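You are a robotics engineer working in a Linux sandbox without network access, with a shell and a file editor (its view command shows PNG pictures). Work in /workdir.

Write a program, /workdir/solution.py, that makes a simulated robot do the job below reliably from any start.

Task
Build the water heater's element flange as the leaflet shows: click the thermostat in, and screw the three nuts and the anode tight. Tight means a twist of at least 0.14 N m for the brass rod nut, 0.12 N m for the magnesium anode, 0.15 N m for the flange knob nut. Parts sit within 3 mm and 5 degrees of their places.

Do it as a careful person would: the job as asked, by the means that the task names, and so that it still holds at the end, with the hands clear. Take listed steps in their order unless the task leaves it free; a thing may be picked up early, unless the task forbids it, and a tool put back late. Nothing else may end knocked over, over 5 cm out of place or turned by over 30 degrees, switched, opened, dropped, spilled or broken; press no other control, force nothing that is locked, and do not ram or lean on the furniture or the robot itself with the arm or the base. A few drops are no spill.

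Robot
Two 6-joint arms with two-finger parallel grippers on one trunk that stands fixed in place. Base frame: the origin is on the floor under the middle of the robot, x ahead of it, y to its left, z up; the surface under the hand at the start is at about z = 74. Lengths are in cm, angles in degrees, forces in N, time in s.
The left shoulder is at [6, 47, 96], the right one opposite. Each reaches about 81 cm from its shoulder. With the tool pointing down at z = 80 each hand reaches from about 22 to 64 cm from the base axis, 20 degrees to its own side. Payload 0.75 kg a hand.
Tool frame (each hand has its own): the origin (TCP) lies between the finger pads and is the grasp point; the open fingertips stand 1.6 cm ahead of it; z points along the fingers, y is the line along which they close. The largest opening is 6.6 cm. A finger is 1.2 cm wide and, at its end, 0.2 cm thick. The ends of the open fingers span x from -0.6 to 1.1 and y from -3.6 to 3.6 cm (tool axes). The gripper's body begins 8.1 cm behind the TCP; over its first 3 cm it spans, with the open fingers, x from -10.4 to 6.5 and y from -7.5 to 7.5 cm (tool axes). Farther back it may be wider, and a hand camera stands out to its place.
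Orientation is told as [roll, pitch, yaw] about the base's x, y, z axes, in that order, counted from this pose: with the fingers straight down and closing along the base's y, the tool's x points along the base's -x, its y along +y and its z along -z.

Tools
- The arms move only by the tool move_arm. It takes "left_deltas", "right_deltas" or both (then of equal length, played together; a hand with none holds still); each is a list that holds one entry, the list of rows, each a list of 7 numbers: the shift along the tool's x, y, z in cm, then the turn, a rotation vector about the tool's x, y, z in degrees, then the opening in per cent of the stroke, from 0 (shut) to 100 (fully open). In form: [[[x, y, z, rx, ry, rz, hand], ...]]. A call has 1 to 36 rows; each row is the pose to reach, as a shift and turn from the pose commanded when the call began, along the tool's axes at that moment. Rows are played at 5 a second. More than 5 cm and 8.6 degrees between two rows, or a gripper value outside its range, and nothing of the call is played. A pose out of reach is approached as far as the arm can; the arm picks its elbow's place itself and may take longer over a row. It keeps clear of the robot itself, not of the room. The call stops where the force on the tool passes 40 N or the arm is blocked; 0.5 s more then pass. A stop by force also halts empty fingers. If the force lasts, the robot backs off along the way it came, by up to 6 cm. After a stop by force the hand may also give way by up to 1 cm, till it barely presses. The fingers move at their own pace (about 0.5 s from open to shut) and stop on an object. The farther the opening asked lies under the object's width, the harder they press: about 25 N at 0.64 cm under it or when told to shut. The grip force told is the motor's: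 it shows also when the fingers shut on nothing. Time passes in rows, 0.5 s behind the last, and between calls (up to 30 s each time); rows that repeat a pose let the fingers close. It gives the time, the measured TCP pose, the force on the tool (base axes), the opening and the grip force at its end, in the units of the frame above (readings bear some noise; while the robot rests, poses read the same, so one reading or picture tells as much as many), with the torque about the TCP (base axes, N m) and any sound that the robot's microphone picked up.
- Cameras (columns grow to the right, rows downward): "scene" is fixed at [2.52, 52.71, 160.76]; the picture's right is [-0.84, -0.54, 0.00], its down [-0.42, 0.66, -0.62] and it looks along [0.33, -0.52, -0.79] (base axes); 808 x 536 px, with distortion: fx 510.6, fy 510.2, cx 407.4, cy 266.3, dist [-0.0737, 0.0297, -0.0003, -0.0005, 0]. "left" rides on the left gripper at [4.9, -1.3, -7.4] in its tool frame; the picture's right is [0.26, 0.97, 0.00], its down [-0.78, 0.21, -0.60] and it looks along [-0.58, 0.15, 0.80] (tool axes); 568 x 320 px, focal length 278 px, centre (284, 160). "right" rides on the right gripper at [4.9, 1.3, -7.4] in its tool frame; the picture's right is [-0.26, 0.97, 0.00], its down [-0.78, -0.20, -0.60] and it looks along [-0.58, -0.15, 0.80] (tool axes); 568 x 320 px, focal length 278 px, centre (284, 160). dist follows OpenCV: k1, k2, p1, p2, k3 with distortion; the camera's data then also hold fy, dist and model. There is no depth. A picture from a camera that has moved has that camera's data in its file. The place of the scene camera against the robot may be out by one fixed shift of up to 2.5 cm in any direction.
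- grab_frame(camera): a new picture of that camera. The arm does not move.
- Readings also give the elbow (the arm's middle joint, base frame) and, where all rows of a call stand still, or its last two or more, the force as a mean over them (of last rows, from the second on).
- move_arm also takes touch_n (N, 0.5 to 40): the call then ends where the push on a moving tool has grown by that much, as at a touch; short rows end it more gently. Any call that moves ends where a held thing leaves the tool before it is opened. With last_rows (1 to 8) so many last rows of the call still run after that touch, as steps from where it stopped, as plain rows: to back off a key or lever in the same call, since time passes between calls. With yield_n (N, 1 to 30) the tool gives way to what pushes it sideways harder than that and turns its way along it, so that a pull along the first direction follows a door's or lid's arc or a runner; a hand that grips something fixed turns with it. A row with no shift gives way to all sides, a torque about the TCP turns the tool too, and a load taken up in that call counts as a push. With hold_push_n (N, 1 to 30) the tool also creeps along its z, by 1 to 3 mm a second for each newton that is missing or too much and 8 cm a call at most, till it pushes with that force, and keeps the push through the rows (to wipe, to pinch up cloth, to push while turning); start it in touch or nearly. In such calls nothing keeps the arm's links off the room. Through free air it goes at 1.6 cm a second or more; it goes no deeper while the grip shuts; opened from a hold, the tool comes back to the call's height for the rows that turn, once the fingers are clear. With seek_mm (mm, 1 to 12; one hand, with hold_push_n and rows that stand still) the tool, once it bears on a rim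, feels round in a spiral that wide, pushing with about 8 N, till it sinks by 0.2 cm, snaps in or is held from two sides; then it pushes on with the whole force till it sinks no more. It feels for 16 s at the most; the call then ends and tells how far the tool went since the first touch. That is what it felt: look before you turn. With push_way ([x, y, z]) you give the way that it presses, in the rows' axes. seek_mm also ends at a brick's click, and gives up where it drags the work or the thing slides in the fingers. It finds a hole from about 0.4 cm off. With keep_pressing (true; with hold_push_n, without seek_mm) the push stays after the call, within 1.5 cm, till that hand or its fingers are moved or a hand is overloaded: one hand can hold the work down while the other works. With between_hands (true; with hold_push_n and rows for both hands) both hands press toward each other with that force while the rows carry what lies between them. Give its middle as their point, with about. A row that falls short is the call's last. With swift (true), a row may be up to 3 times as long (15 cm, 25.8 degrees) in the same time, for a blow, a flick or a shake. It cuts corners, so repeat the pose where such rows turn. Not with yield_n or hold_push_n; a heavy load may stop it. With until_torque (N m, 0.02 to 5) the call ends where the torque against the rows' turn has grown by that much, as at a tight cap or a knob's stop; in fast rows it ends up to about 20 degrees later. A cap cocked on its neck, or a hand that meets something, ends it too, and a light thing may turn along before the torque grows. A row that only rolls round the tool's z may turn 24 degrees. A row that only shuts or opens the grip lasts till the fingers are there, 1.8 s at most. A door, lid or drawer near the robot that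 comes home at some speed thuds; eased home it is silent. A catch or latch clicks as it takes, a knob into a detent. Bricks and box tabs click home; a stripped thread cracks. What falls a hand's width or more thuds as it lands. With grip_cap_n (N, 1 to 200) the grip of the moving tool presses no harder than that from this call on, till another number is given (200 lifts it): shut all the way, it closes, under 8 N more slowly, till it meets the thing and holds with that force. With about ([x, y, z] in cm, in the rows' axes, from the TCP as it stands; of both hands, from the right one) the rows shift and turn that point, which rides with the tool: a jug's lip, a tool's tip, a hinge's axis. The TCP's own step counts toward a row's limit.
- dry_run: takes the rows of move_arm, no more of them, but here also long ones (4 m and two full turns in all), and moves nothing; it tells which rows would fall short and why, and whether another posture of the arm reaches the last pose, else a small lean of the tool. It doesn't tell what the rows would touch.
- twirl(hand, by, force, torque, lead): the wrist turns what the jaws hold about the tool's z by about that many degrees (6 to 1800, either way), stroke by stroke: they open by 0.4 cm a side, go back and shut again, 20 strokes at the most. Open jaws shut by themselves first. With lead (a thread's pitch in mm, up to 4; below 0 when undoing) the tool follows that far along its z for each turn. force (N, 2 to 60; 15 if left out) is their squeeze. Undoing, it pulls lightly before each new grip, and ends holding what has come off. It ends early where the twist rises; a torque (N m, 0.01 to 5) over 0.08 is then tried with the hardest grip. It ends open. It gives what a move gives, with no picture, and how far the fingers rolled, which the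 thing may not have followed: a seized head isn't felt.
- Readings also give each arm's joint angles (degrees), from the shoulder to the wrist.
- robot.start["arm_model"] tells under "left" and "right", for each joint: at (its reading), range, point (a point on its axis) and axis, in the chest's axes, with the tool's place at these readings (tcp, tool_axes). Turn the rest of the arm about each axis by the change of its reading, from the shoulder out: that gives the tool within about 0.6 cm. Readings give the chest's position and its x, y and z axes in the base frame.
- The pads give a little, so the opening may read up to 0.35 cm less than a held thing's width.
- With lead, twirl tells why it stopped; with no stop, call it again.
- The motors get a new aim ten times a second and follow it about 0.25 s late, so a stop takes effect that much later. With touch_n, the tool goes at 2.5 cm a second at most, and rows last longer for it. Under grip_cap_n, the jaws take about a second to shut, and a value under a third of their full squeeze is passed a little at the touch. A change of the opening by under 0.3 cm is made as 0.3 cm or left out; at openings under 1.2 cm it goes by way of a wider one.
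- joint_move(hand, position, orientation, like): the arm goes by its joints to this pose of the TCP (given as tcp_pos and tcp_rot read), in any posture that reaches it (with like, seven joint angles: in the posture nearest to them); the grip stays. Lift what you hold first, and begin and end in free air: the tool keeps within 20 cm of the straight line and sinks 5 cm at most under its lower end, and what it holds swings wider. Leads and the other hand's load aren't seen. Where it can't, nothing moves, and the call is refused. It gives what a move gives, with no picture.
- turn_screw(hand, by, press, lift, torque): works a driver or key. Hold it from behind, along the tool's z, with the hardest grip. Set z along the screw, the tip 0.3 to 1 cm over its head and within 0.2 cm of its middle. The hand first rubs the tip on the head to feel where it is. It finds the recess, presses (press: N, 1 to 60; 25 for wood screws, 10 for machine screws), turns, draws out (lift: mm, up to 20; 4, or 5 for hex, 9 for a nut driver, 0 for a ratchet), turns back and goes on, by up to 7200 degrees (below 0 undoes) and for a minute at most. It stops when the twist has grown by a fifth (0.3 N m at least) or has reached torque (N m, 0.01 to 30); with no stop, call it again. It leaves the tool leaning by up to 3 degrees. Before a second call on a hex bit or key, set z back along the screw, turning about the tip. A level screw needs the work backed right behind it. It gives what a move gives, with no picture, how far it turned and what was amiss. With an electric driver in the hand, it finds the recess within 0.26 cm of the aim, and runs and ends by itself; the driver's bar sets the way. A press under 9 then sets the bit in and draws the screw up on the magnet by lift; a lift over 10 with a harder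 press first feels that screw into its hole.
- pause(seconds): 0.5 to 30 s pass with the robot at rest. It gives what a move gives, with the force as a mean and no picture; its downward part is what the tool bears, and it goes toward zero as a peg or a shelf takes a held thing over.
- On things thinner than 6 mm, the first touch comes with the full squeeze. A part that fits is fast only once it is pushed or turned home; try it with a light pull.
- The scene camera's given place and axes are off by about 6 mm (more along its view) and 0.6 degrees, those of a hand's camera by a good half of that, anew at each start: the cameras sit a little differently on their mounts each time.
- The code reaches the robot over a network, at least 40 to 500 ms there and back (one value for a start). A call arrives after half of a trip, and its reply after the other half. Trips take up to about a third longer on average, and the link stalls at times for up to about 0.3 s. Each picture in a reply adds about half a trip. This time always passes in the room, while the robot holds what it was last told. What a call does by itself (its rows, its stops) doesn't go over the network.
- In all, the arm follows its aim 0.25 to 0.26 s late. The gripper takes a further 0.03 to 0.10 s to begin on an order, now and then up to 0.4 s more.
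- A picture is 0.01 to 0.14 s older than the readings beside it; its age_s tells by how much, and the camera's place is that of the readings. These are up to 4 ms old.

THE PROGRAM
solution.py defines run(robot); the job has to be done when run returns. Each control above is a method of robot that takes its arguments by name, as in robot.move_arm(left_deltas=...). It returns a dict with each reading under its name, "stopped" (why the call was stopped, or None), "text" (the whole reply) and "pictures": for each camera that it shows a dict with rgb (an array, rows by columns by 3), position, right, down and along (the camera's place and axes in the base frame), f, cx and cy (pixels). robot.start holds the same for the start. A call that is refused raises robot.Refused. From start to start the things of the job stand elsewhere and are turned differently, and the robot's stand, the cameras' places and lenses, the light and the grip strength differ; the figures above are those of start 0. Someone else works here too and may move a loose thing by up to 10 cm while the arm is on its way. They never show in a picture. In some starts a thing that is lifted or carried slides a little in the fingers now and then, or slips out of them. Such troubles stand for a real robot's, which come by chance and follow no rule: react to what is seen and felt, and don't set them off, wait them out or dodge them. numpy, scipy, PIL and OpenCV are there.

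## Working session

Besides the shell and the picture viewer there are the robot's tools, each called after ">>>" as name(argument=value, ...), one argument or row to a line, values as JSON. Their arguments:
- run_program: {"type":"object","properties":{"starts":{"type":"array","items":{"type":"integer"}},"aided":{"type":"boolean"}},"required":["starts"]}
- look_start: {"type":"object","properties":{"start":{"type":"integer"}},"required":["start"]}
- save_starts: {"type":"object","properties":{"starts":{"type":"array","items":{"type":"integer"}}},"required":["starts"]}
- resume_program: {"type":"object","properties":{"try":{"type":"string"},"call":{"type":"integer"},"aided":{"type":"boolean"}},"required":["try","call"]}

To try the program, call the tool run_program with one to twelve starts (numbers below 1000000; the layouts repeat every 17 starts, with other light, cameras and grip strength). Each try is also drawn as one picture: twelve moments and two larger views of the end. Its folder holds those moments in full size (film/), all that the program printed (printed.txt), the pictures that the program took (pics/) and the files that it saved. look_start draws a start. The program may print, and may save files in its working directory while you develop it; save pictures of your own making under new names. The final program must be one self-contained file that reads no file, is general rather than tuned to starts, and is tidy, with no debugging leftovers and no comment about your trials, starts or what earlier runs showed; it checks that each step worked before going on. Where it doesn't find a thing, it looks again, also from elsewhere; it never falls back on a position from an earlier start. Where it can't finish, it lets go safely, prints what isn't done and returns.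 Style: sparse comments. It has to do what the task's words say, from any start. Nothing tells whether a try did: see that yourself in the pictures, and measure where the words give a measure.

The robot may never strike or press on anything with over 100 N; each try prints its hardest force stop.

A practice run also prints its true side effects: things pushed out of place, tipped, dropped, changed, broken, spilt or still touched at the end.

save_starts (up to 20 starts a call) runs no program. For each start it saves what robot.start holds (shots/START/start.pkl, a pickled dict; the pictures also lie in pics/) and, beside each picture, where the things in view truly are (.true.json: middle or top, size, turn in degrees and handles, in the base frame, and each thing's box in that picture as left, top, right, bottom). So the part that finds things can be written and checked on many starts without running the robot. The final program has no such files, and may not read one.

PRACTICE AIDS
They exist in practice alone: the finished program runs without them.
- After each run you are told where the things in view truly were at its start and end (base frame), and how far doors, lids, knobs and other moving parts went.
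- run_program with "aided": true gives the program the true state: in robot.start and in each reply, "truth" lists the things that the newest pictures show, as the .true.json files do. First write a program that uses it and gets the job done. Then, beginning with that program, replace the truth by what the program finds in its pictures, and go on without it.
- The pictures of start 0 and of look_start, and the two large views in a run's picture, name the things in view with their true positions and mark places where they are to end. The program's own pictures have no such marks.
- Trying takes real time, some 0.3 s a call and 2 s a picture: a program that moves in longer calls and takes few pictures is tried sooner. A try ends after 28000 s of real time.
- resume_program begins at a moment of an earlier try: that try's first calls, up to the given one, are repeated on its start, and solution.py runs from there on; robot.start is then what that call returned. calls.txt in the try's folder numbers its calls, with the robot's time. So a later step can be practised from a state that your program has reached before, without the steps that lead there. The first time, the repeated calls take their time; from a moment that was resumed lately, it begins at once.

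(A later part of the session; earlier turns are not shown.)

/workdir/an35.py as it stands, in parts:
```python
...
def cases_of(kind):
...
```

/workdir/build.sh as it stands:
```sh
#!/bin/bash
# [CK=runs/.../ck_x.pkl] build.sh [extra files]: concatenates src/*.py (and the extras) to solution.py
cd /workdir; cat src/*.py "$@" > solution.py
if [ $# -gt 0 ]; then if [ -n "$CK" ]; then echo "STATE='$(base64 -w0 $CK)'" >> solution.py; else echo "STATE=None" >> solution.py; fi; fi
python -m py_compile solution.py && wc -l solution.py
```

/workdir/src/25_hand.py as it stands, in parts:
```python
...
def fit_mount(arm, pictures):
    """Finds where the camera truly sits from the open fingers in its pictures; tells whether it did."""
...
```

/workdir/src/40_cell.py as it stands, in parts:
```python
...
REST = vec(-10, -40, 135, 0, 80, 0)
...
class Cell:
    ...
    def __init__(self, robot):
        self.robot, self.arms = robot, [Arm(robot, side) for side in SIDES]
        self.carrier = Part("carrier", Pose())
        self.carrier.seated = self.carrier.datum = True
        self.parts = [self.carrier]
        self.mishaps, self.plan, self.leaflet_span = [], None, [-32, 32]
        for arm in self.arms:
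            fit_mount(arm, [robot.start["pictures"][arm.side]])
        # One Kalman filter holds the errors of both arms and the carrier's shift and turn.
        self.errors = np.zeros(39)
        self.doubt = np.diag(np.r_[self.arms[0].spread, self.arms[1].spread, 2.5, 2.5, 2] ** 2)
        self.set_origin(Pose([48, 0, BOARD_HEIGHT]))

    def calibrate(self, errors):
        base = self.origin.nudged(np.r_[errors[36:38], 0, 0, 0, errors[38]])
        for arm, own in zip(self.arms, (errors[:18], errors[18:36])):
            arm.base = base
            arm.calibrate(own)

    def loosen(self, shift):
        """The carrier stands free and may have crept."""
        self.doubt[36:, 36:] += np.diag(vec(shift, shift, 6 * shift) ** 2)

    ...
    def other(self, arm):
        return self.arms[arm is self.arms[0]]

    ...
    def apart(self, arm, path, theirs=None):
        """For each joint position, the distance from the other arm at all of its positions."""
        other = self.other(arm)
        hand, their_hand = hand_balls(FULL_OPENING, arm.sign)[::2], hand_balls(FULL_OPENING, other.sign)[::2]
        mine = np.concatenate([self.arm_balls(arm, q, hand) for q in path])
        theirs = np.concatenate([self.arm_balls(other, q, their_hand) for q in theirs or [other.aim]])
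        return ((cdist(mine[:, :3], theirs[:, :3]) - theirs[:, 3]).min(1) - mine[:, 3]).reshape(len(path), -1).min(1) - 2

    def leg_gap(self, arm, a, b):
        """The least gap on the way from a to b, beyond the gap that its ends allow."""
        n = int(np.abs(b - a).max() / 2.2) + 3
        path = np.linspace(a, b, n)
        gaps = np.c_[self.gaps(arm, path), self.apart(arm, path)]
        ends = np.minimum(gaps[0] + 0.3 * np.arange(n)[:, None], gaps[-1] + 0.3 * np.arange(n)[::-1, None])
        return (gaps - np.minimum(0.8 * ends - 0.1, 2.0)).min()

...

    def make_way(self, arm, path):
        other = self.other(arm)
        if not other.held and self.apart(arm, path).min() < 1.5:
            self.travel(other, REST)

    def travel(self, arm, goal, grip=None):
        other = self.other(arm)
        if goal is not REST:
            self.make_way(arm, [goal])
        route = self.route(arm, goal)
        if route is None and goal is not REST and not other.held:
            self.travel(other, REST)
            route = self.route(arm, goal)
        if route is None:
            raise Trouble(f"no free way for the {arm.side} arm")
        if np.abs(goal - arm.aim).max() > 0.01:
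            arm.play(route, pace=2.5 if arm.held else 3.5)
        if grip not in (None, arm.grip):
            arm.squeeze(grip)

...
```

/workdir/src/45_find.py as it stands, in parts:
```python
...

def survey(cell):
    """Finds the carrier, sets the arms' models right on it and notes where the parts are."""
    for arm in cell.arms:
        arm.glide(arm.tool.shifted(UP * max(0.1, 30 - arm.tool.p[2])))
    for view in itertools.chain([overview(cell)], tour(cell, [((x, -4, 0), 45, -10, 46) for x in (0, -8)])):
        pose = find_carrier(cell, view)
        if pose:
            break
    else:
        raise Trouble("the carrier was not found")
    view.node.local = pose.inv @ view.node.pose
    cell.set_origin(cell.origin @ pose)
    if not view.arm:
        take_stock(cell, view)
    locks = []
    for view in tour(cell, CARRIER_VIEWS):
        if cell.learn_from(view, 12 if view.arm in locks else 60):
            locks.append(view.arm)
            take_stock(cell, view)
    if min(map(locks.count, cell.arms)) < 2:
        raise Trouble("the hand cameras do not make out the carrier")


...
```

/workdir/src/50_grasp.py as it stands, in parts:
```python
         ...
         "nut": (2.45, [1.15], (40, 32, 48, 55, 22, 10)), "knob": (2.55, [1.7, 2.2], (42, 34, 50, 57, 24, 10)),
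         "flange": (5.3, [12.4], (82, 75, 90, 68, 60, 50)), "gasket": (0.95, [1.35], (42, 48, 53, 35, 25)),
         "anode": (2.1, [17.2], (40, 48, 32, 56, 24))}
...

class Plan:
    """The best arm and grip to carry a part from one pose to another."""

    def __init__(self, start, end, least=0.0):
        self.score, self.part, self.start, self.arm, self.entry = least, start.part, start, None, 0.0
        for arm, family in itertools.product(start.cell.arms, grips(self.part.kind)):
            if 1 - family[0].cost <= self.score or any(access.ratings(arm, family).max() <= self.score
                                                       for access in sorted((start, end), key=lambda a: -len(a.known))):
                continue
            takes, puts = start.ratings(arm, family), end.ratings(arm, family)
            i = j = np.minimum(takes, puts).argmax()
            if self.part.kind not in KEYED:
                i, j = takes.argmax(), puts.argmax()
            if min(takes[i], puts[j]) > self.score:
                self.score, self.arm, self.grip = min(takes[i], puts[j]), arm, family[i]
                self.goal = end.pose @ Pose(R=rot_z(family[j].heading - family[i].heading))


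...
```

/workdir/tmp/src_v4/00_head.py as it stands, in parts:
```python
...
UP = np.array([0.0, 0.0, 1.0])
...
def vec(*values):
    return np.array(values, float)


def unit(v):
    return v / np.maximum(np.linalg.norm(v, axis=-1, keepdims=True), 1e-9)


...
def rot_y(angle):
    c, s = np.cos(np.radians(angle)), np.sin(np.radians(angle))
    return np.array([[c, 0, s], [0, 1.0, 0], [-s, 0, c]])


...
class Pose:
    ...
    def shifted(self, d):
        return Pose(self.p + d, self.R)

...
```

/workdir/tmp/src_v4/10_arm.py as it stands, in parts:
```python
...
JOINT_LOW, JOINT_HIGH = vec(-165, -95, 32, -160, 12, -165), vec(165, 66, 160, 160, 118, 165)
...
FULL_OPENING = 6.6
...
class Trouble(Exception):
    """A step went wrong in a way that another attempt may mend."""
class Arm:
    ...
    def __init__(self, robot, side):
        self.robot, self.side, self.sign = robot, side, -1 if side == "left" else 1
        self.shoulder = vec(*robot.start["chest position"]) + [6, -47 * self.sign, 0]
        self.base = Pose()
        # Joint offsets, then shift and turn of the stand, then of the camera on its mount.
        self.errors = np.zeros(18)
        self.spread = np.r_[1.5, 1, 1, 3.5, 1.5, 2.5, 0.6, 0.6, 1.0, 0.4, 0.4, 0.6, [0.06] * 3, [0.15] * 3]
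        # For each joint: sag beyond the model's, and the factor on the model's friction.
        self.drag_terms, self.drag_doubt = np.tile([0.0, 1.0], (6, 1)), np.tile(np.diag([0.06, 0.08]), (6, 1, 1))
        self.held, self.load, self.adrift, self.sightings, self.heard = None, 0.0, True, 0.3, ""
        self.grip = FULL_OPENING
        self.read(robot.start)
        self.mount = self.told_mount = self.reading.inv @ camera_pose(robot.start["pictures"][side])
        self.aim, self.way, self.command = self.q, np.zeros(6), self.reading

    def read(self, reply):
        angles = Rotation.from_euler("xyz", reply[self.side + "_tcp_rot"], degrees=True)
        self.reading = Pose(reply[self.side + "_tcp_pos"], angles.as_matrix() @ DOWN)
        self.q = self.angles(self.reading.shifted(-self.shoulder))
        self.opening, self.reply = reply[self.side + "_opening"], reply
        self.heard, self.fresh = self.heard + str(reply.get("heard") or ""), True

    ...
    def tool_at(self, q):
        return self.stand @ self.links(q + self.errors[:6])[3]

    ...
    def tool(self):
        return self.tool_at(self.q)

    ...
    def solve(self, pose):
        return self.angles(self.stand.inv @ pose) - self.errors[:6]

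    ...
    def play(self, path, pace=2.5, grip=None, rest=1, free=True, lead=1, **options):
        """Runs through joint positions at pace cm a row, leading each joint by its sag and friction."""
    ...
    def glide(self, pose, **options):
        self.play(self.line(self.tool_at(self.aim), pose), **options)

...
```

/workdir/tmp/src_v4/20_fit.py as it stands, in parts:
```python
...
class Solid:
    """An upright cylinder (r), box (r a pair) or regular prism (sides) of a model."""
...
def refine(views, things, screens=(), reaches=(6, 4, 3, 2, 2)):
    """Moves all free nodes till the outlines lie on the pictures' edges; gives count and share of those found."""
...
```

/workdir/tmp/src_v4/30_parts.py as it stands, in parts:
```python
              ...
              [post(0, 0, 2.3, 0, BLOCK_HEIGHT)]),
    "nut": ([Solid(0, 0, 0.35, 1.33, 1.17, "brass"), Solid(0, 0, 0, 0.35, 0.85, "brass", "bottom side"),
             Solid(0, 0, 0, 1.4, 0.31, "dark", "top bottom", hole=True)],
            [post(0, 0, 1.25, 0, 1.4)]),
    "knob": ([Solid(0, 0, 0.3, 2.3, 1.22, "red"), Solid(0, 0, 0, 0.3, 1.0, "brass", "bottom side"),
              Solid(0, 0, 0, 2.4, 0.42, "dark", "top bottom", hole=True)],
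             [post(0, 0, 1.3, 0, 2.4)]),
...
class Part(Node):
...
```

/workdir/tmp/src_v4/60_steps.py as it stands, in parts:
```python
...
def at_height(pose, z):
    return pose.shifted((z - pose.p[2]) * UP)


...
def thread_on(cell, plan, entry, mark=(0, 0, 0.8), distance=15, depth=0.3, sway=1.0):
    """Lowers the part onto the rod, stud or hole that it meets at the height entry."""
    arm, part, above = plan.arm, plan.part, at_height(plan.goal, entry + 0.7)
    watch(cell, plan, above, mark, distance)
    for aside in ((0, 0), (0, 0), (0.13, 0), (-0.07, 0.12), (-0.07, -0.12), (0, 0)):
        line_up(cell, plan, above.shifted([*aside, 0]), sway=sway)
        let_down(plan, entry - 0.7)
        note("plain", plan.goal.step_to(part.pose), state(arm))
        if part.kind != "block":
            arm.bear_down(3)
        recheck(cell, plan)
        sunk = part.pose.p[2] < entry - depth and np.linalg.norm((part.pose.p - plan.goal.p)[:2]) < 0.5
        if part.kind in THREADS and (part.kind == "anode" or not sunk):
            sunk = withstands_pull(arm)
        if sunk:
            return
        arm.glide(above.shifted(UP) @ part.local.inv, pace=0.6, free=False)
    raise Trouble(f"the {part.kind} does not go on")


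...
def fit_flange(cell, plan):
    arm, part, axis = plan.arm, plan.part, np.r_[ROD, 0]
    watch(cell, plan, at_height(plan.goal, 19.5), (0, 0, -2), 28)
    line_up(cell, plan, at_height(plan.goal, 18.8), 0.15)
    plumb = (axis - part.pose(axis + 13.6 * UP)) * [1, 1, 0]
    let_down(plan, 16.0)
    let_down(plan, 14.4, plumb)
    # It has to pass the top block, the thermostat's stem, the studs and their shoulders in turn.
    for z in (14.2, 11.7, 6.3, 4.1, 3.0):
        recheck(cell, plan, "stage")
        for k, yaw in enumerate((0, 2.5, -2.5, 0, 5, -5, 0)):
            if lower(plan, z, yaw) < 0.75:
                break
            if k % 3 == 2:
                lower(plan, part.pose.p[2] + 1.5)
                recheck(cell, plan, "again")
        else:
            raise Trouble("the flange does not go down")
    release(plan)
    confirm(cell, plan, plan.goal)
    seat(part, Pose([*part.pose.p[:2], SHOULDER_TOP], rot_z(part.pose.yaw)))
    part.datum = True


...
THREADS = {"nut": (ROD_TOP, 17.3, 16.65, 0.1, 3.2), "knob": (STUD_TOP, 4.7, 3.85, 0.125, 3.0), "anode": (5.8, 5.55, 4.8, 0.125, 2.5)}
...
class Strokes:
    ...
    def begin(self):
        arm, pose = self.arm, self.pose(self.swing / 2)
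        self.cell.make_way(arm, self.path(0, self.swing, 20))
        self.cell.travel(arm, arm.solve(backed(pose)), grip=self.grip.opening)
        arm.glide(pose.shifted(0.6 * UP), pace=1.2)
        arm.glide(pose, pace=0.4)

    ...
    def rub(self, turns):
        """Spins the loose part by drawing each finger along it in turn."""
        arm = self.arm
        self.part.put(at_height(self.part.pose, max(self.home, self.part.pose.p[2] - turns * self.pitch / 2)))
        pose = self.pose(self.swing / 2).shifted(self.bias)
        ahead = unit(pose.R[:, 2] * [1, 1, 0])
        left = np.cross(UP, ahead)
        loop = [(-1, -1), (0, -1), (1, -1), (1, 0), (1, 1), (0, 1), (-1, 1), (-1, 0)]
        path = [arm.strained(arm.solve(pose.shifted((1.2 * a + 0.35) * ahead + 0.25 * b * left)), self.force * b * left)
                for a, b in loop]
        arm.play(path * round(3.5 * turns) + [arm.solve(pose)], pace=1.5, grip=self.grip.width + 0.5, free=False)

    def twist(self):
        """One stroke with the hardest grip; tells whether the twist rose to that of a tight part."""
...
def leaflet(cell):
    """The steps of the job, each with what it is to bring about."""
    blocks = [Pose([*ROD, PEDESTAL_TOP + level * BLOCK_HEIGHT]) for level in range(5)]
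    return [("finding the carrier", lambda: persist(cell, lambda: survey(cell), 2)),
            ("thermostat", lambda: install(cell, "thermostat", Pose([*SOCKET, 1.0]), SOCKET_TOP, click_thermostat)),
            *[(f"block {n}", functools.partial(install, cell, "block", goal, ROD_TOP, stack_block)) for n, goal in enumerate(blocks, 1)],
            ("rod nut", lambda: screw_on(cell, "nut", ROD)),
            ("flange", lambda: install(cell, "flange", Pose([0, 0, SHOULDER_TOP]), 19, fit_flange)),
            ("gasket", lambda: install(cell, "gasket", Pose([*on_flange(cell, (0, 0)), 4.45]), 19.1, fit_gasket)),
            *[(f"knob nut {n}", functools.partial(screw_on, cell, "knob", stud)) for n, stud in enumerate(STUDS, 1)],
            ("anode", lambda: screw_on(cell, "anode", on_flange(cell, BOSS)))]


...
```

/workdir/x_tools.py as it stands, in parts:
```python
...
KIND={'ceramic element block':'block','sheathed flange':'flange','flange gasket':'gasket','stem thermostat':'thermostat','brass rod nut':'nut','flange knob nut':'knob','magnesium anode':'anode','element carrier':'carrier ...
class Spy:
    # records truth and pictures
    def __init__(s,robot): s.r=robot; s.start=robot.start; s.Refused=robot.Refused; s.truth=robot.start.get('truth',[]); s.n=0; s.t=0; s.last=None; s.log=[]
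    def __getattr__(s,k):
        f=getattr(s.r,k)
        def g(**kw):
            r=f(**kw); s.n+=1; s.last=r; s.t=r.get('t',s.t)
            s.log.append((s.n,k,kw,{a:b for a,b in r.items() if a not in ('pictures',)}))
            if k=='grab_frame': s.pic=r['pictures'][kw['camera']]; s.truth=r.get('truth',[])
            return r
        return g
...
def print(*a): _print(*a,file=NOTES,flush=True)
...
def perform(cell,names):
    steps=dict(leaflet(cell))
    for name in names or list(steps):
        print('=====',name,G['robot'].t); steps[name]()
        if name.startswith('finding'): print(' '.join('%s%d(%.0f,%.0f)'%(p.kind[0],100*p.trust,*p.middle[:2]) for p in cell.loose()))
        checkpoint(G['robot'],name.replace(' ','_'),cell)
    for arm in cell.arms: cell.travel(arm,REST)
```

```bash
cd /workdir; cat lay.py; python lay.py; cat t9.py; cat an31.py an33.py an35.py lg.py mont.py
```

```text
import json,glob,numpy as np,pickle
def layout(st):
    T=[]
    for f in sorted(glob.glob(f'/workdir/shots/{st}/pics/*.true.json')):
        for t in json.load(open(f))['things']:
            if not any(t['name']==u['name'] and t['centre']==u['centre'] for u in T): T.append(t)
    return T
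KIND={'ceramic element block':'block','sheathed flange':'flange','flange gasket':'gasket','stem thermostat':'thermostat','brass rod nut':'nut','flange knob nut':'knob','magnesium anode':'anode','element carrier':'carrier'}
if __name__=='__main__':
  for st in range(17):
    T=layout(st); b=[t for t in T if 'board' in t['name']][0]; C=np.array(b['centre'])+[3,0,0]; s=f'{st} C{C[:2]}'
    for k in ('block','nut','knob','gasket','flange'):
        s+=' '+k[0].upper()+''.join('(%.0f,%.0f%s)'%(*(np.array(t['centre'])-C)[:2],',%d'%t['yaw'] if k=='flange' else ' T%d'%t['tilt'] if t['tilt']>1 else ' low' if t['foot_top_z'][0]<74.8 else '') for t in T if KIND.get(t['name'])==k)
    print(s,[ (t['name'],(np.array(t['centre'])-C).round(0).tolist(),t['size'],t['yaw']) for t in T if t['name'] not in KIND and 'board' not in t['name']])
0 C[43.5  2.5] B(13,27)(-20,1)(-15,34)(10,18)(2,38) N(2,26) K(-19,-17)(-11,-28) G(-11,-42) F(2,-22,-90) []
1 C[48.5  2.5] B(10,30)(-22,2 T24)(-2,38)(8,19)(-1,28) N(12,1) K(-20,14)(-16,-42) G(-18,-25) F(2,-22,-90) [('element flange leaflet', [30.0, 6.0, 11.0], [42.0, 19.3, 26.5], -96.0)]
2 C[43.5  2.5] B(-7,40)(-13,-3)(-5,17)(-9,26)(-15,34) N(12,33) K(-20,7)(-20,-31) G(-5,-45 T9) F(2,-21,103) [('element flange leaflet', [30.0, 8.0, 11.0], [42.0, 19.3, 26.5], -99.0)]
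3 C[53.5  2.5] B(-17,14)(-11,25)(10,28)(-16,34)(-22,21 T16) N(-13,4) K(12,-35)(-9,-2) G(1,-46 T8) F(2,-22,-90) []
4 C[53.5 -2.5] B(-16,-6)(3,36)(-21,32)(4,26)(-5,43) N(7,18) K(-16,-19)(-13,1) G(-8,-40) F(-4,-21,1) []
5 C[48.5  2.5] B(4,32)(-3,39)(12,2)(-9,26)(-19,8) N(-13,42) K(-14,1)(-19,-7) G(-8,-41) F(2,-22,-90) []
6 C[43.5  2.5] B(-19,20)(-18,38)(-11,5)(5,32)(-4,35) N(-4,29) K(-24,-5 T90)(-14,-7) G(-4,-40) F(2,-22,-90) [('element flange leaflet', [27.0, -4.0, 11.0], [42.0, 19.3, 26.5], -92.0)]
7 C[48.5  2.5] B(-19,1)(-17,25)(-12,7)(-1,29)(7,29) N(11,22) K(-16,-37)(11,-9) G(-3,-44) F(2,-22,-90) []
8 C[48.5 -2.5] B(-5,40)(-16,-7)(-19,36)(-10,14)(3,34) N(-12,7) K(-2,17)(18,-24 T90) G(-16,-35) F(2,-22,-90) [('element flange leaflet', [28.0, 7.0, 11.0], [42.0, 19.3, 26.5], -94.0)]
9 C[43.5  2.5] B(2,29)(-6,39)(13,6)(-10,20)(-13,-3) N(8,34) K(12,-3)(-16,11) G(-17,-36) F(0,-24,80) []
10 C[48.5  2.5] B(1,36)(-10,-2)(14,-4)(-21,32)(-15,39) N(1,20) K(-16,-34)(-17,-2) G(-18,-24) F(4,-20,164) []
11 C[53.5  2.5] B(2,17)(12,9)(-16,36)(3,37)(-16,6) N(-22,22 T90) K(-20,-10)(2,-45) G(-16,-30) F(5,-22,-78) []
12 C[48.5  2.5] B(-11,23)(-1,21)(-5,43)(-17,-2)(8,25) N(-16,33) K(-12,-43)(7,-44) G(-17,-32) F(2,-22,-90) []
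13 C[43.5  2.5] B(-20,-1)(-6,25)(-11,3)(4,19)(-21,24) N(-5,37) K(-7,16)(6,-41) G(-6,-44) F(6,-22,8) []
14 C[48.5  2.5] B(-10,25)(-3,23)(-22,24 T19)(-12,4)(0,34) N(-19,3) K(-12,-3)(-24,-28 T90) G(-11,-41) F(-6,-21,-3) [('element flange leaflet', [31.0, 5.0, 11.0], [42.0, 19.3, 26.5], -94.0)]
15 C[48.5  2.5] B(-17,11)(12,-4)(6,34)(13,18)(1,24) N(-9,-2) K(-16,-1)(-20,-26) G(-11,-40) F(2,-22,-90) [('element flange leaflet', [30.0, -8.0, 11.0], [42.0, 19.3, 26.5], -96.0)]
16 C[48.5 -2.5] B(15,29)(-19,5)(12,8)(-23,12 T15)(7,35) N(-8,17) K(-18,-31)(-14,-14) G(-12,-45 T9) F(4,-24,-13) []
from off import *
import sys
for st in map(int,sys.argv[1:]) if sys.argv[1:] else range(17):
    cell=cell_of(st)
    for p in cell.loose():
        if p.kind in('block','nut','thermostat'): cell.parts.remove(p)
    for k in range(5): b=Part('block',Pose([*ROD,3.6+2.6*k])); b.seated=True; cell.parts.append(b)
    for p in cell.parts:
        if p.kind in('cup','tray'): p.seated=True
    part=cell.loose('flange')[0]; goal=Pose([0,0,3.5]); entry=17.8
    for k in range(3):
        t0=time.time(); start,end=Access(cell,part,part.pose),Access(cell,part,goal,entry+3.2-goal.p[2]); plan=Plan(start,end,0.1)
        print(st,cell.C[:2],part.pose.p[:2],round(part.pose.yaw),'direct',round(plan.score,2),plan.arm and (plan.arm.side,plan.grip.heading,plan.grip.tilt,*[plan.arm.solve(q@plan.grip.pose).round().astype(int)[2:].tolist() for q in (part.pose,at_height(goal,21),goal)]))
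        if plan.score>=0.4: break
        move=stopover(cell,start,end,plan.score+0.15*bool(plan.arm))
        print('   move',move and (round(move.score,2),move.arm.side,move.grip.heading,move.grip.tilt,move.goal.p,round(move.goal.yaw)),'%.0fs'%(time.time()-t0))
        if not move: break
        part.put(move.goal)
from off import *
import io
def load_ck(path,st):
    robot=Fake(st%17); robot.n=0
    class U(pickle.Unpickler):
        def persistent_load(s,k): return robot if k=='robot' else robot.start if k=='reply' else globals()[k]
    return U(open(path,'rb')).load()[1][0]
def tool_sigma(cell,arm,q):
    class V: pass
    v=V(); v.arm=arm; v.q=np.array(q,float); eye=arm.eye; pose,J=cell.camera_model(v)
    S=J@cell.doubt@J.T; return np.sqrt(np.diag(S))
if __name__=='__main__':
  for st,q in ((37,[15.6,31.6,101.7,92.8,46.1,-123.7]),(46,[15.5,29.9,101.7,78.5,52.4,-119.5]),(43,[57.2,18.2,114.7,-79,60.2,120.2])):
    cell=load_ck(f'runs/027_start{st}/ck_finding_the_carrier.pkl',st); a=cell.arms[1]
    print(st,tool_sigma(cell,a,q),tool_sigma(cell,a,[40,33,60,42,51,-49]),'\n',cell.errors[18:],'\n',np.sqrt(np.diag(cell.doubt))[18:])
    L=pickle.load(open(f'runs/027_start{st}/log.pkl','rb'))
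    for (n,k,kw,r),(n2,k2,kw2,r2) in zip(L,L[1:36]):
        if k2=='grab_frame' and kw2['camera']=='right': print('   ',np.array(r['right_joint angles'])[[0,1,3,4,5,6]])
from an31 import *
import json
def pic_of(base):
    d=json.load(open(base+'.json')); d['rgb']=cv2.imread(base+'.png')[:,:,::-1].copy(); return d
if __name__=='__main__':
  ims=[]
  for st,side in ((37,'right'),(37,'left'),(45,'left'),(50,'right')):
    cell=load_ck(f'runs/027_start{st}/ck_finding_the_carrier.pkl',st); a=cell.arms[SIDES.index(side)]
    a.mount=a.told_mount; a.opening=6.59
    fit_mount(a,[pic_of(f'runs/027_start{st}/pics/000_{side}')]); e=refine.found[0]
    print(st,side,a.told_mount.step_to(a.mount),e.support()); ims.append(overlay(e,2))
  sheet(ims,2,'tmp/m.png')
from devl import *
exec(open('geo.py').read())
def cases_of(kind):
    out=[]
    for f in sorted(glob.glob('runs/027_start*/raw.pkl')):
        for e in pickle.load(open(f,'rb')):
            if e['kind']!=kind or not e['found']: continue
            v=unpack(e); p=Part(kind,Pose(*e['found'][0][:2]))
            if '40' in f and e['t']>350: p.put(p.pose@Pose([0,0,p.height],rot_y(180)))
            out.append((v,p,f[14:16]+' %d'%e['t']))
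    return out
def crop(v,p,label):
    e=Edges(v,[p],[]).match(2); u=v.project(p.middle).round().astype(int); return overlay(e,5,crop=(u[0]-32,u[1]-32,u[0]+32,u[1]+32),label=label)
if __name__=='__main__':
  ims=[]
  for kind,spec in (('knob',[S(0,0,0.3,2.3,1.22,'red',fix='x y z1'),S(0,0,0,0.3,0.92,'brass','top bottom side',fix='x y'),S(0,0,2.3,2.38,0.62,'brass','top face',fix='x y z0'),S(0,0,0,2.4,0.42,'dark','top bottom',hole=True,fix='x y')]),
                  ('nut',[S(0,0,0.3,1.33,1.17,'brass',fix='x y z1'),S(0,0,0,0.3,0.9,'brass','bottom side',fix='x y z1'),S(0,0,0,1.4,0.31,'dark','top bottom',hole=True,fix='x y')])):
    C=cases_of(kind); cases=[]
    for v,p,l in C:
        p.solids=build(spec); p.screens=[s.planes for s in p.solids if not s.hole]; p.info=np.diag(vec(.3,.3,.3,3,3,7)**-2.); cases.append((v,[p],[],p))
    for reach in (4,3,2,2,2,2):
        for v,p,l in C: refine([v],[p],[],(reach,))
        sup=geo_step(cases,spec,reach)
    show_spec(spec,sup); ims+=[crop(v,p,l) for v,p,l in C]
  sheet(ims,5,'tmp/m.png')
import pickle,sys,numpy as np
np.set_printoptions(precision=2,suppress=True,linewidth=220)
L=pickle.load(open(f'runs/{sys.argv[1]}/log.pkl','rb')); side=sys.argv[2]; a,b=int(sys.argv[3]),int(sys.argv[4])
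for n,k,kw,r in L:
    if a<=n<=b and k!='grab_frame' and (kw.get('hand')==side or side+'_deltas' in kw):
        rows=kw.get(side+'_deltas',[[[0]*7]])[0]
        extra=[l for l in r['text'].split('\n') if l.strip() and 'joints allow' not in l and not l.startswith(('left_','right_','chest','t:'))]
        print(n,k[:5],'%.0f'%r['t'],len(rows),np.array(rows[-1]),{k:v for k,v in kw.items() if k not in(side+'_deltas','push_way','hand','position','orientation')},r[side+'_tcp_pos'],r[side+'_tcp_rot'],'F',r[side+'_ft_force'],r[side+'_opening'],np.array(r[side+'_joint angles'])[[0,1,3,4,5,6]],' '.join(extra)[:150])
import sys,cv2,numpy as np
# mont.py out cols scale flip files...
out,cols,sc,flip=sys.argv[1],int(sys.argv[2]),float(sys.argv[3]),int(sys.argv[4])
ims=[]
for f in sys.argv[5:]:
    im=cv2.imread(f)
    if flip: im=im[::-1,::-1]
    im=cv2.resize(im,None,fx=sc,fy=sc,interpolation=cv2.INTER_CUBIC if sc>1 else cv2.INTER_AREA)
    cv2.putText(im,f.split('/')[-1][:-4],(4,14),0,0.5,(0,255,0),1); ims.append(im)
h=max(i.shape[0] for i in ims); w=max(i.shape[1] for i in ims)
ims=[cv2.copyMakeBorder(i,0,h-i.shape[0],0,w-i.shape[1],0) for i in ims]
while len(ims)%cols: ims.append(ims[0]*0)
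cv2.imwrite(out,np.vstack([np.hstack(ims[i:i+cols]) for i in range(0,len(ims),cols)]))
```

```bash
cd /workdir; cp -r src tmp/src_v5; python - <<'EOF'
import re
def sub(f,a,b,n=1):
    s=open(f).read(); assert s.count(a)>=1,(f,a); open(f,'w').write(s.replace(a,b) if n==0 else s.replace(a,b,n))
# part models
sub('src/30_parts.py','''    "nut": ([Solid(0, 0, 0.35, 1.33, 1.17, "brass"), Solid(0, 0, 0, 0.35, 0.85, "brass", "bottom side"),
             Solid(0, 0, 0, 1.4, 0.31, "dark", "top bottom", hole=True)],''','''    "nut": ([Solid(0, 0, 0.37, 1.33, 1.15, "brass"), Solid(0, 0, 0, 0.35, 0.83, "brass", "bottom side"),
             Solid(0, 0, 0, 1.45, 0.28, "dark", "top bottom", hole=True)],''')
sub('src/30_parts.py','''    "knob": ([Solid(0, 0, 0.3, 2.3, 1.22, "red"), Solid(0, 0, 0, 0.3, 1.0, "brass", "bottom side"),
              Solid(0, 0, 0, 2.4, 0.42, "dark", "top bottom", hole=True)],''','''    "knob": ([Solid(0, 0, 0.37, 2.33, 1.2, "red"), Solid(0, 0, 0, 0.3, 0.86, "brass"),
              Solid(0, 0, 2.3, 2.42, 0.65, "brass", "top face"), Solid(0, 0, 0, 2.45, 0.4, "dark", "top bottom", hole=True)],''')
# priors
sub('src/10_arm.py','0.6, 0.6, 1.0, 0.4, 0.4, 0.6, [0.06] * 3, [0.15] * 3]','0.3, 0.3, 0.15, 0.2, 0.2, 0.3, 0.08, 0.08, 0.1, [0.15] * 3]')
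sub('src/40_cell.py','''        for arm in self.arms:
            fit_mount(arm, [robot.start["pictures"][arm.side]])
''','')
sub('src/45_find.py','''def survey(cell):
    """Finds the carrier, sets the arms' models right on it and notes where the parts are."""
    for arm in cell.arms:
        arm.glide(arm.tool.shifted(UP * max(0.1, 30 - arm.tool.p[2])))
''','''def check_camera(cell, arm):
    """Fits the hand's camera to the fingers, against one background after another."""
    pictures = [cell.robot.start["pictures"][arm.side]]
    for swing in (0, 15, -15, 30, 7):
        cell.travel(arm, REST + [swing, 0, 0, 0, 0, 0], grip=FULL_OPENING)
        pictures.append(cell.robot.grab_frame(camera=arm.side)["pictures"][arm.side])
        if fit_mount(arm, pictures[-2:]):
            return
    shift = 18 * cell.arms.index(arm) + np.arange(12, 15)
    cell.doubt[shift, shift] = vec(0.3, 0.3, 0.6) ** 2


def survey(cell):
    """Finds the carrier, sets the arms' models right on it and notes where the parts are."""
    for arm in cell.arms:
        arm.glide(arm.tool.shifted(UP * max(0.1, 30 - arm.tool.p[2])))
        check_camera(cell, arm)
    cell.calibrate(cell.errors)
''')
EOF
cat > an36.py <<'EOF'
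from an35 import *
for kind in ('knob','nut'):
  for v,p,l in cases_of(kind):
    r=[]
    base=p.pose
    for pose in (base, base@Pose([0,0,p.height],rot_y(180))):
        best=0
        for dz in (0,0.2,-0.2):
            q=Part(kind,pose@Pose([0,0,dz]) if base.lean>60 else pose); q.info=np.diag(vec(.3,.3,.12,.5,.5,7)**-2.)
            h,s=refine([v],[q],[],(5,3,2,2)); best=max(best,s*h/(h+4))
        r.append(best)
    print(kind,l,'lean %.0f'%base.lean,np.round(r,2),'dist %.0f'%np.linalg.norm(v.node.pose.p-p.middle), 'axis.view %.2f'%(unit(v.node.pose.p-p.middle)@base.R[:,2]))
EOF
python an36.py
```

```text
knob 40 98 lean 0 [0.76 0.5 ] dist 18 axis.view 0.79
knob 40 309 lean 90 [0.66 0.49] dist 20 axis.view -0.26
knob 40 317 lean 90 [0.81 0.36] dist 22 axis.view 0.04
knob 40 362 lean 90 [0.76 0.57] dist 19 axis.view -0.55
knob 40 366 lean 90 [0.72 0.53] dist 19 axis.view -0.38
knob 42 99 lean 0 [0.73 0.42] dist 18 axis.view 0.81
knob 48 97 lean 0 [0.79 0.45] dist 18 axis.view 0.80
knob 48 250 lean 90 [0.64 0.51] dist 23 axis.view 0.45
knob 48 256 lean 90 [0.7  0.47] dist 18 axis.view -0.01
knob 48 292 lean 90 [0.75 0.51] dist 18 axis.view -0.37
knob 48 296 lean 90 [0.84 0.53] dist 18 axis.view -0.48
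nut 45 102 lean 90 [0.73 0.6 ] dist 18 axis.view 0.50
nut 45 105 lean 90 [0.86 0.49] dist 18 axis.view 0.59
```

```bash
cd /workdir; python - <<'EOF'
import re
def sub(f,a,b,n=1):
    s=open(f).read(); assert s.count(a)>=1,(f,a); open(f,'w').write(s.replace(a,b) if n==0 else s.replace(a,b,n))
sub('src/50_grasp.py','(82, 75, 90, 68, 60, 50)','(82, 75, 90, 68, 60, 50, 35, 20, 5)')
sub('src/50_grasp.py','''            i = j = np.minimum(takes, puts).argmax()
''','''            if self.part.kind == "flange":
                takes = vec(*[min(take, steadiness(arm, grip, start, end)) if min(take, put) > self.score else -1
                              for grip, take, put in zip(family, takes, puts)])
            i = j = np.minimum(takes, puts).argmax()
''')
sub('src/50_grasp.py','''class Plan:
''','''def steadiness(arm, grip, start, end):
    """Above 1 where a part stays about upright as the joints run from one pose to the other."""
    a, b = (arm.solve(access.pose.shifted(access.rise * UP) @ grip.pose) for access in (start, end))
    return 1.3 - max((arm.tool_at(q) @ grip.pose.inv).lean for q in np.linspace(a, b, 7)) / 20


class Plan:
''')
EOF
cat off.py; time python t9.py
```

```text
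from devl import *
import lay,sys,time
class Fake:
    class Refused(Exception): pass
    def __init__(s,st): s.start=pickle.load(open(f'/workdir/shots/{st}/start.pkl','rb')); s.t=0; s.truth=[]
def cell_of(st):
    r=Fake(st); cell=Cell(r); truth_parts(cell,lay.layout(st))
    for a in cell.arms: a.aim=a.q=REST
    return cell
def why(cell,arm,part,tool,opening):
    q=arm.solve(tool); hand=hand_balls(opening,arm.sign); balls=cell.arm_balls(arm,q,hand); out=[]
    for name,g in [('room',bulk_gap(cell.room,balls))]+[(p.kind,p.gap(balls)) for p in cell.parts if p is not part]:
        if g.min()<1.2: k=g.argmin(); out.append((name,round(g.min(),2),hand[k,:3].round(1).tolist() if k<len(hand) else 'arm'))
    return q.round(0),round(arm.slack(q)),out
0 [43.5  2.5] [  2.  -21.5] 0 direct 0.54 ('right', 70, 75, [122, 117, 59, -154], [88, 90, 23, -97], [98, 137, 35, -149])
1 [48.5  2.5] [  2.  -21.5] 0 direct 0.65 ('right', 70, 82, [111, 117, 66, -152], [81, 104, 29, -111], [89, 135, 42, -148])
2 [43.5  2.5] [  2.5 -20.6] -167 direct 0.1 None
   move (np.float64(0.71), 'right', -180, 20, array([ -1.85, -22.  ,   0.  ]), -60) 6s
2 [43.5  2.5] [ -1.85 -22.  ] -60 direct 0.79 ('right', 20, 82, [90, -75, 93, 138], [81, -95, 47, 106], [89, -115, 54, 137])
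3 [53.5  2.5] [  2.  -21.5] 0 direct 0.43 ('right', 60, 82, [106, 127, 59, -153], [73, 106, 19, -110], [81, 146, 34, -153])
4 [53.5 -2.5] [ -4.3 -20.6] 91 direct 0.1 None
   move (np.float64(0.64), 'right', 20, 20, array([ -1.85, -22.  ,   0.  ]), -30) 5s
4 [53.5 -2.5] [ -1.85 -22.  ] -30 direct 0.67 ('right', 20, 82, [114, -116, 67, 153], [79, -100, 34, 108], [87, -128, 45, 143])
5 [48.5  2.5] [  2.  -21.5] 0 direct 0.65 ('right', 70, 82, [111, 117, 66, -152], [81, 104, 29, -111], [89, 135, 42, -148])
6 [43.5  2.5] [  2.  -21.5] 0 direct 0.54 ('right', 70, 75, [122, 117, 59, -154], [88, 90, 23, -97], [98, 137, 35, -149])
7 [48.5  2.5] [  2.  -21.5] 0 direct 0.65 ('right', 70, 82, [111, 117, 66, -152], [81, 104, 29, -111], [89, 135, 42, -148])
8 [48.5 -2.5] [  2.  -21.5] 0 direct 0.66 ('right', 70, 82, [113, 110, 70, -152], [90, 106, 35, -115], [98, 133, 48, -149])
9 [43.5  2.5] [  0.1 -23.8] 170 direct 0.1 None
   move (np.float64(0.7), 'right', -180, 5, array([ -1.85, -22.  ,   0.  ]), -60) 7s
9 [43.5  2.5] [ -1.85 -22.  ] -60 direct 0.79 ('right', 20, 82, [90, -75, 93, 138], [81, -95, 47, 106], [89, -115, 54, 137])
10 [48.5  2.5] [  4.  -20.4] -106 direct 0.1 None
   move (np.float64(0.69), 'right', 160, 35, array([  0.15, -22.  ,   0.  ]), -60) 5s
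10 [48.5  2.5] [  0.15 -22.  ] -60 direct 0.75 ('right', 30, 82, [91, -87, 82, 136], [81, -104, 29, 111], [89, -135, 42, 148])
11 [53.5  2.5] [  4.9 -22. ] 12 direct 0.1 None
   move (np.float64(0.57), 'right', 40, 35, array([  0.15, -22.  ,   0.  ]), -60) 5s
11 [53.5  2.5] [  0.15 -22.  ] -60 direct 0.47 ('right', 30, 82, [81, -90, 78, 131], [72, -100, 24, 105], [80, -137, 36, 147])
12 [48.5  2.5] [  2.  -21.5] 0 direct 0.65 ('right', 70, 82, [111, 117, 66, -152], [81, 104, 29, -111], [89, 135, 42, -148])
13 [43.5  2.5] [  5.6 -21.7] 98 direct 0.1 None
   move (np.float64(0.72), 'right', 0, 20, array([ -5.85, -22.  ,   0.  ]), 30) 10s
13 [43.5  2.5] [ -5.85 -22.  ] 30 direct 0.68 ('right', 80, 75, [110, 77, 81, -144], [82, 84, 37, -94], [93, 117, 42, -135])
14 [48.5  2.5] [ -6.  -21.4] 87 direct 0.1 None
   move (np.float64(0.73), 'right', 0, 20, array([ -7.85, -22.  ,   0.  ]), 30) 6s
14 [48.5  2.5] [ -7.85 -22.  ] 30 direct 0.7 ('right', 70, 82, [111, 88, 82, -148], [81, 104, 29, -111], [89, 135, 42, -148])
15 [48.5  2.5] [  2.  -21.5] 0 direct 0.65 ('right', 70, 82, [111, 117, 66, -152], [81, 104, 29, -111], [89, 135, 42, -148])
16 [48.5 -2.5] [  4.4 -23.5] 77 direct 0.1 None
   move (np.float64(0.7), 'right', 0, 20, array([  0.15, -22.  ,   0.  ]), -30) 5s
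16 [48.5 -2.5] [  0.15 -22.  ] -30 direct 0.81 ('right', 10, 82, [111, -101, 74, 149], [80, -93, 52, 105], [88, -110, 57, 134])
real	0m58.758s
user	0m58.865s
sys	0m0.040s
```

```bash
cd /workdir; ls runs/027_start45 | head -40; cat runs/027_start45/printed.txt | tail -20; grep -n "twist\|turns" runs/027_start45/notes.txt | cut -c1-230 | tail -20; grep -n "twist\|turns" runs/027_start42/notes.txt | cut -c1-230 | tail -20
```

```text
calls.txt
ck_finding_the_carrier.pkl
ck_rod_nut.pkl
film
film.png
log.pkl
notes.txt
o000_inspect.jpg
o001_inspect.jpg
o002_seen.jpg
o003_pre.jpg
o004_held.jpg
o005_over.jpg
o006_over.jpg
o007_align.jpg
o008_align.jpg
o009_align.jpg
o010_align.jpg
o011_check.jpg
o012_check.jpg
o013_turns.jpg
o014_turns.jpg
o015_turns.jpg
o016_turns.jpg
o017_turns.jpg
o018_turns.jpg
pics
printed.txt
raw.pkl
solution.py
sim 278.1 calls 107
19: 172 #76/14 turns 0.71 err [-0.03  0.04 -0.04] yaw 0.0/213.0 lean 0.0/0 [-0.03  1.24 17.26] (44.15 0.87) [ 0.03 -0.02  0.04] [ 1.01 -1.13  0.12]
20: 205 #81/15 turns 0.66 err [ 0.01 -0.01  0.01] yaw -0.0/-46.0 lean 0.0/0 [ 0.01  1.19 17.01] (41.56 0.88) [ 0.09  0.06 -0.01] [ 0.96 -1.09  0.17]
21: 233 #86/16 turns 0.72 err [ 0.05 -0.04 -0.  ] yaw -0.0/-57.0 lean 0.0/0 [ 0.05  1.16 16.7 ] (43.21 0.88) [-0.04 -0.02  0.02] [ 0.92 -1.06  0.2 ]
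22: 245 #89/17 turns 0.62 err [ 0.08 -0.05  0.02] yaw 0.0/229.0 lean 0.0/0 [ 0.08  1.15 16.72] (48.05 0.91) [-0.02 -0.09  0.05] [ 0.86 -1.01  0.24]
23: 252 #92/17 twist 18.59 [ 0.05 -0.    0.18] 2.22 F[0.2, 2.4, -4.0] M[-0.28, -0.13, -0.29] stopped in row 7 (left hand): the torque grew by the amount asked; the commanded pose is now the measured one 
24: 258 #97/18 turns 0.76 err [ 0.08 -0.09 -0.02] yaw -0.0/219.0 lean 0.0/0 [ 0.08  1.11 16.68] (50.41 0.92) [-0.04 -0.15  0.2 ] [ 0.83 -0.97  0.27]
25: 266 #100/18 twist 22.96 [ 0.05 -0.01  0.32] 2.22 F[-0.8, 1.1, -4.2] M[-0.19, -0.09, -0.25] stopped in row 8 (left hand): the torque grew by the amount asked; the commanded pose is now the measured one 
26: 271 #105/19 turns 0.72 err [ 0.09 -0.07 -0.02] yaw -0.0/214.0 lean 0.0/0 [ 0.09  1.13 16.68] (41.55 0.88) [-0.05 -0.05  0.09] [ 0.81 -0.98  0.28]
19: 165 #73/12 turns 0.67 err [ 0.11  0.01 -0.12] yaw -0.0/38.0 lean 0.0/0 [ 0.01 -6.99  4.58] (199.09 0.77) [0.02 0.08 0.01] [ 0.59 -0.17 -0.58]
20: 185 #77/13 turns 0.72 err [ 0.14  0.06 -0.16] yaw -0.0/226.0 lean 0.0/0 [ 0.04 -6.94  4.24] (206.76 0.80) [-0.    0.08  0.04] [ 0.59 -0.19 -0.61]
21: 204 #81/14 turns 0.66 err [ 0.16  0.05 -0.19] yaw -0.0/41.0 lean 0.0/0 [ 0.06 -6.95  3.91] (199.70 0.78) [0.02 0.08 0.11] [ 0.6 -0.2 -0.6]
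22: 223 #85/15 turns 0.72 err [-0.    0.04 -0.1 ] yaw -0.0/51.0 lean 0.0/0 [ 0.04 -6.96  3.8 ] (194.35 0.76) [0.01 0.09 0.11] [ 0.38 -0.39 -2.  ]
23: 238 #88/16 turns 0.74 err [ 0.02  0.04 -0.08] yaw 0.0/47.0 lean 0.0/0 [ 0.01 -6.98  3.82] (182.69 0.72) [0.   0.09 0.03] [ 0.06 -0.67 -4.04]
24: 245 #91/16 twist 11.33 [-0.02  0.07 -0.02] 2.27 F[0.0, 0.0, -4.3] M[0.14, -0.41, -0.27] stopped in row 5 (right hand): the torque grew by the amount asked; the commanded pose is now the measured one 
25: 251 #96/17 turns 0.76 err [ 0.02  0.06 -0.08] yaw -0.0/42.0 lean 0.0/0 [ 0.01 -6.96  3.82] (198.58 0.75) [0.01 0.08 0.09] [ 0.04 -0.72 -4.08]
26: 258 #99/17 twist 11.02 [-0.01  0.1   0.1 ] 2.27 F[0.2, 0.3, -5.3] M[-0.06, -0.34, -0.27] stopped in row 5 (right hand): the torque grew by the amount asked; the commanded pose is now the measured one 
27: 263 #104/18 turns 0.76 err [ 0.03  0.08 -0.1 ] yaw -0.0/42.0 lean 0.0/0 [ 0.02 -6.94  3.8 ] (189.95 0.75) [-0.06  0.08  0.1 ] [ 0.04 -0.76 -4.09]
```

```bash
cd /workdir; python - <<'EOF'
import re
def sub(f,a,b,n=1):
    s=open(f).read(); assert s.count(a)>=1,(f,a); open(f,'w').write(s.replace(a,b) if n==0 else s.replace(a,b,n))
s=open('src/40_cell.py').read()
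a=s.index('    def leg_gap'); b=s.index('    def make_way')
s=s[:a]+'''    def is_free(self, arm, a, b, margin):
        """Whether the way from a to b keeps a margin from all things, as far as its ends allow."""
        n = int(np.abs(b - a).max() / 2.2) + 3
        path, gain = np.linspace(a, b, n), 0.15 * margin * np.arange(n)[:, None]
        gaps = np.c_[self.gaps(arm, path), self.apart(arm, path)]
        ends = np.minimum(gaps[0] + gain, gaps[-1] + gain[::-1])
        return (gaps >= np.minimum(ends - 0.2 * np.abs(ends) - 0.1, margin)).all()

    def route(self, arm, goal, margin=2.0):
        """Corners of a way to a joint position, over or round whatever is there."""
        def detours(q):
            tool = arm.tool_at(q)
            poses = [tool.shifted(h * UP - back * tool.R[:, 2]) for h, back in ((5, 0), (2, 6), (12, 0), (12, 7), (22, 2), (24, 9))]
            found = [np.clip(arm.solve(pose), JOINT_LOW, JOINT_HIGH) for pose in poses]
            return [q] + [v for v in found if np.abs(v - q).max() < 75 and self.gaps(arm, [v]).min() > 0.75 * margin]

        if self.is_free(arm, arm.aim, goal, margin):
            return [goal]
        outs = [v for v in detours(arm.aim) if self.is_free(arm, arm.aim, v, margin)]
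        ins = [v for v in detours(goal) if self.is_free(arm, v, goal, margin)]
        middles = [[], *[[v] for v in (REST, (REST + goal) / 2 - [0, 15, 0, 0, 0, 0], REST + [35, 0, -20, 0, 10, 0])]]
        routes = [[arm.aim, a, *m, b, goal] for a in outs for b in ins for m in middles[:1 if arm.held else 4]]
        routes.sort(key=lambda r: np.linalg.norm(np.diff(r, axis=0) * [1, 1, 1, 0.3, 0.3, 0.2], axis=1).sum())
        for route in routes:
            if all(self.is_free(arm, a, b, margin) for a, b in zip(route[1:-2], route[2:-1])):
                return [q for a, b in zip(route[:-2], route[1:-1]) if np.abs(b - a).max() > 0.01 for q in (b, b)] + [goal]

'''+s[b:]
open('src/40_cell.py','w').write(s)
sub('src/40_cell.py','''        if route is None:
            raise Trouble(f"no free way''','''        route = route or self.route(arm, goal, 0.7)
        if route is None:
            raise Trouble(f"no free way''')
sub('src/60_steps.py','at_height(plan.goal, 19.5), (0, 0, -2), 28)','at_height(plan.goal, 18.8), (0, 0, -2), 28)')
sub('src/60_steps.py','SHOULDER_TOP]), 19, fit_flange','SHOULDER_TOP]), 18.1, fit_flange')
sub('src/60_steps.py','''        if part.kind in THREADS and (part.kind == "anode" or not sunk):
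''','''        if part.kind in THREADS:
''')
sub('src/60_steps.py','''        arm.play(path * round(3.5 * turns) + [arm.solve(pose)], pace=1.5, grip=self.grip.width + 0.5, free=False)
''','''        arm.play(path * round(3.5 * turns) + [arm.solve(pose)], pace=1.5, grip=self.grip.width + 0.5, free=False)
        self.cell.loosen(0.2)
''')
EOF
grep -n "leg_gap" src/* x_*.py t*.py | head
cat > x_full.py <<'EOF'

def main(robot):
    cell,n=begin(robot); perform(cell,[])
EOF
./build.sh x_tools.py x_full.py
```

```text
2011 solution.py
```

```bash
cd /workdir; python - <<'EOF'
s=open('x_tools.py').read()
s=s.replace("            r=f(**kw); s.n+=1;","            if s.t>LIMIT: raise TimeoutError('sim limit')\n            r=f(**kw); s.n+=1;")
s=s.replace("class Spy:","LIMIT=2000\nclass Spy:")
open('x_tools.py','w').write(s)
EOF
./build.sh x_tools.py x_full.py
```

```text
2013 solution.py
```

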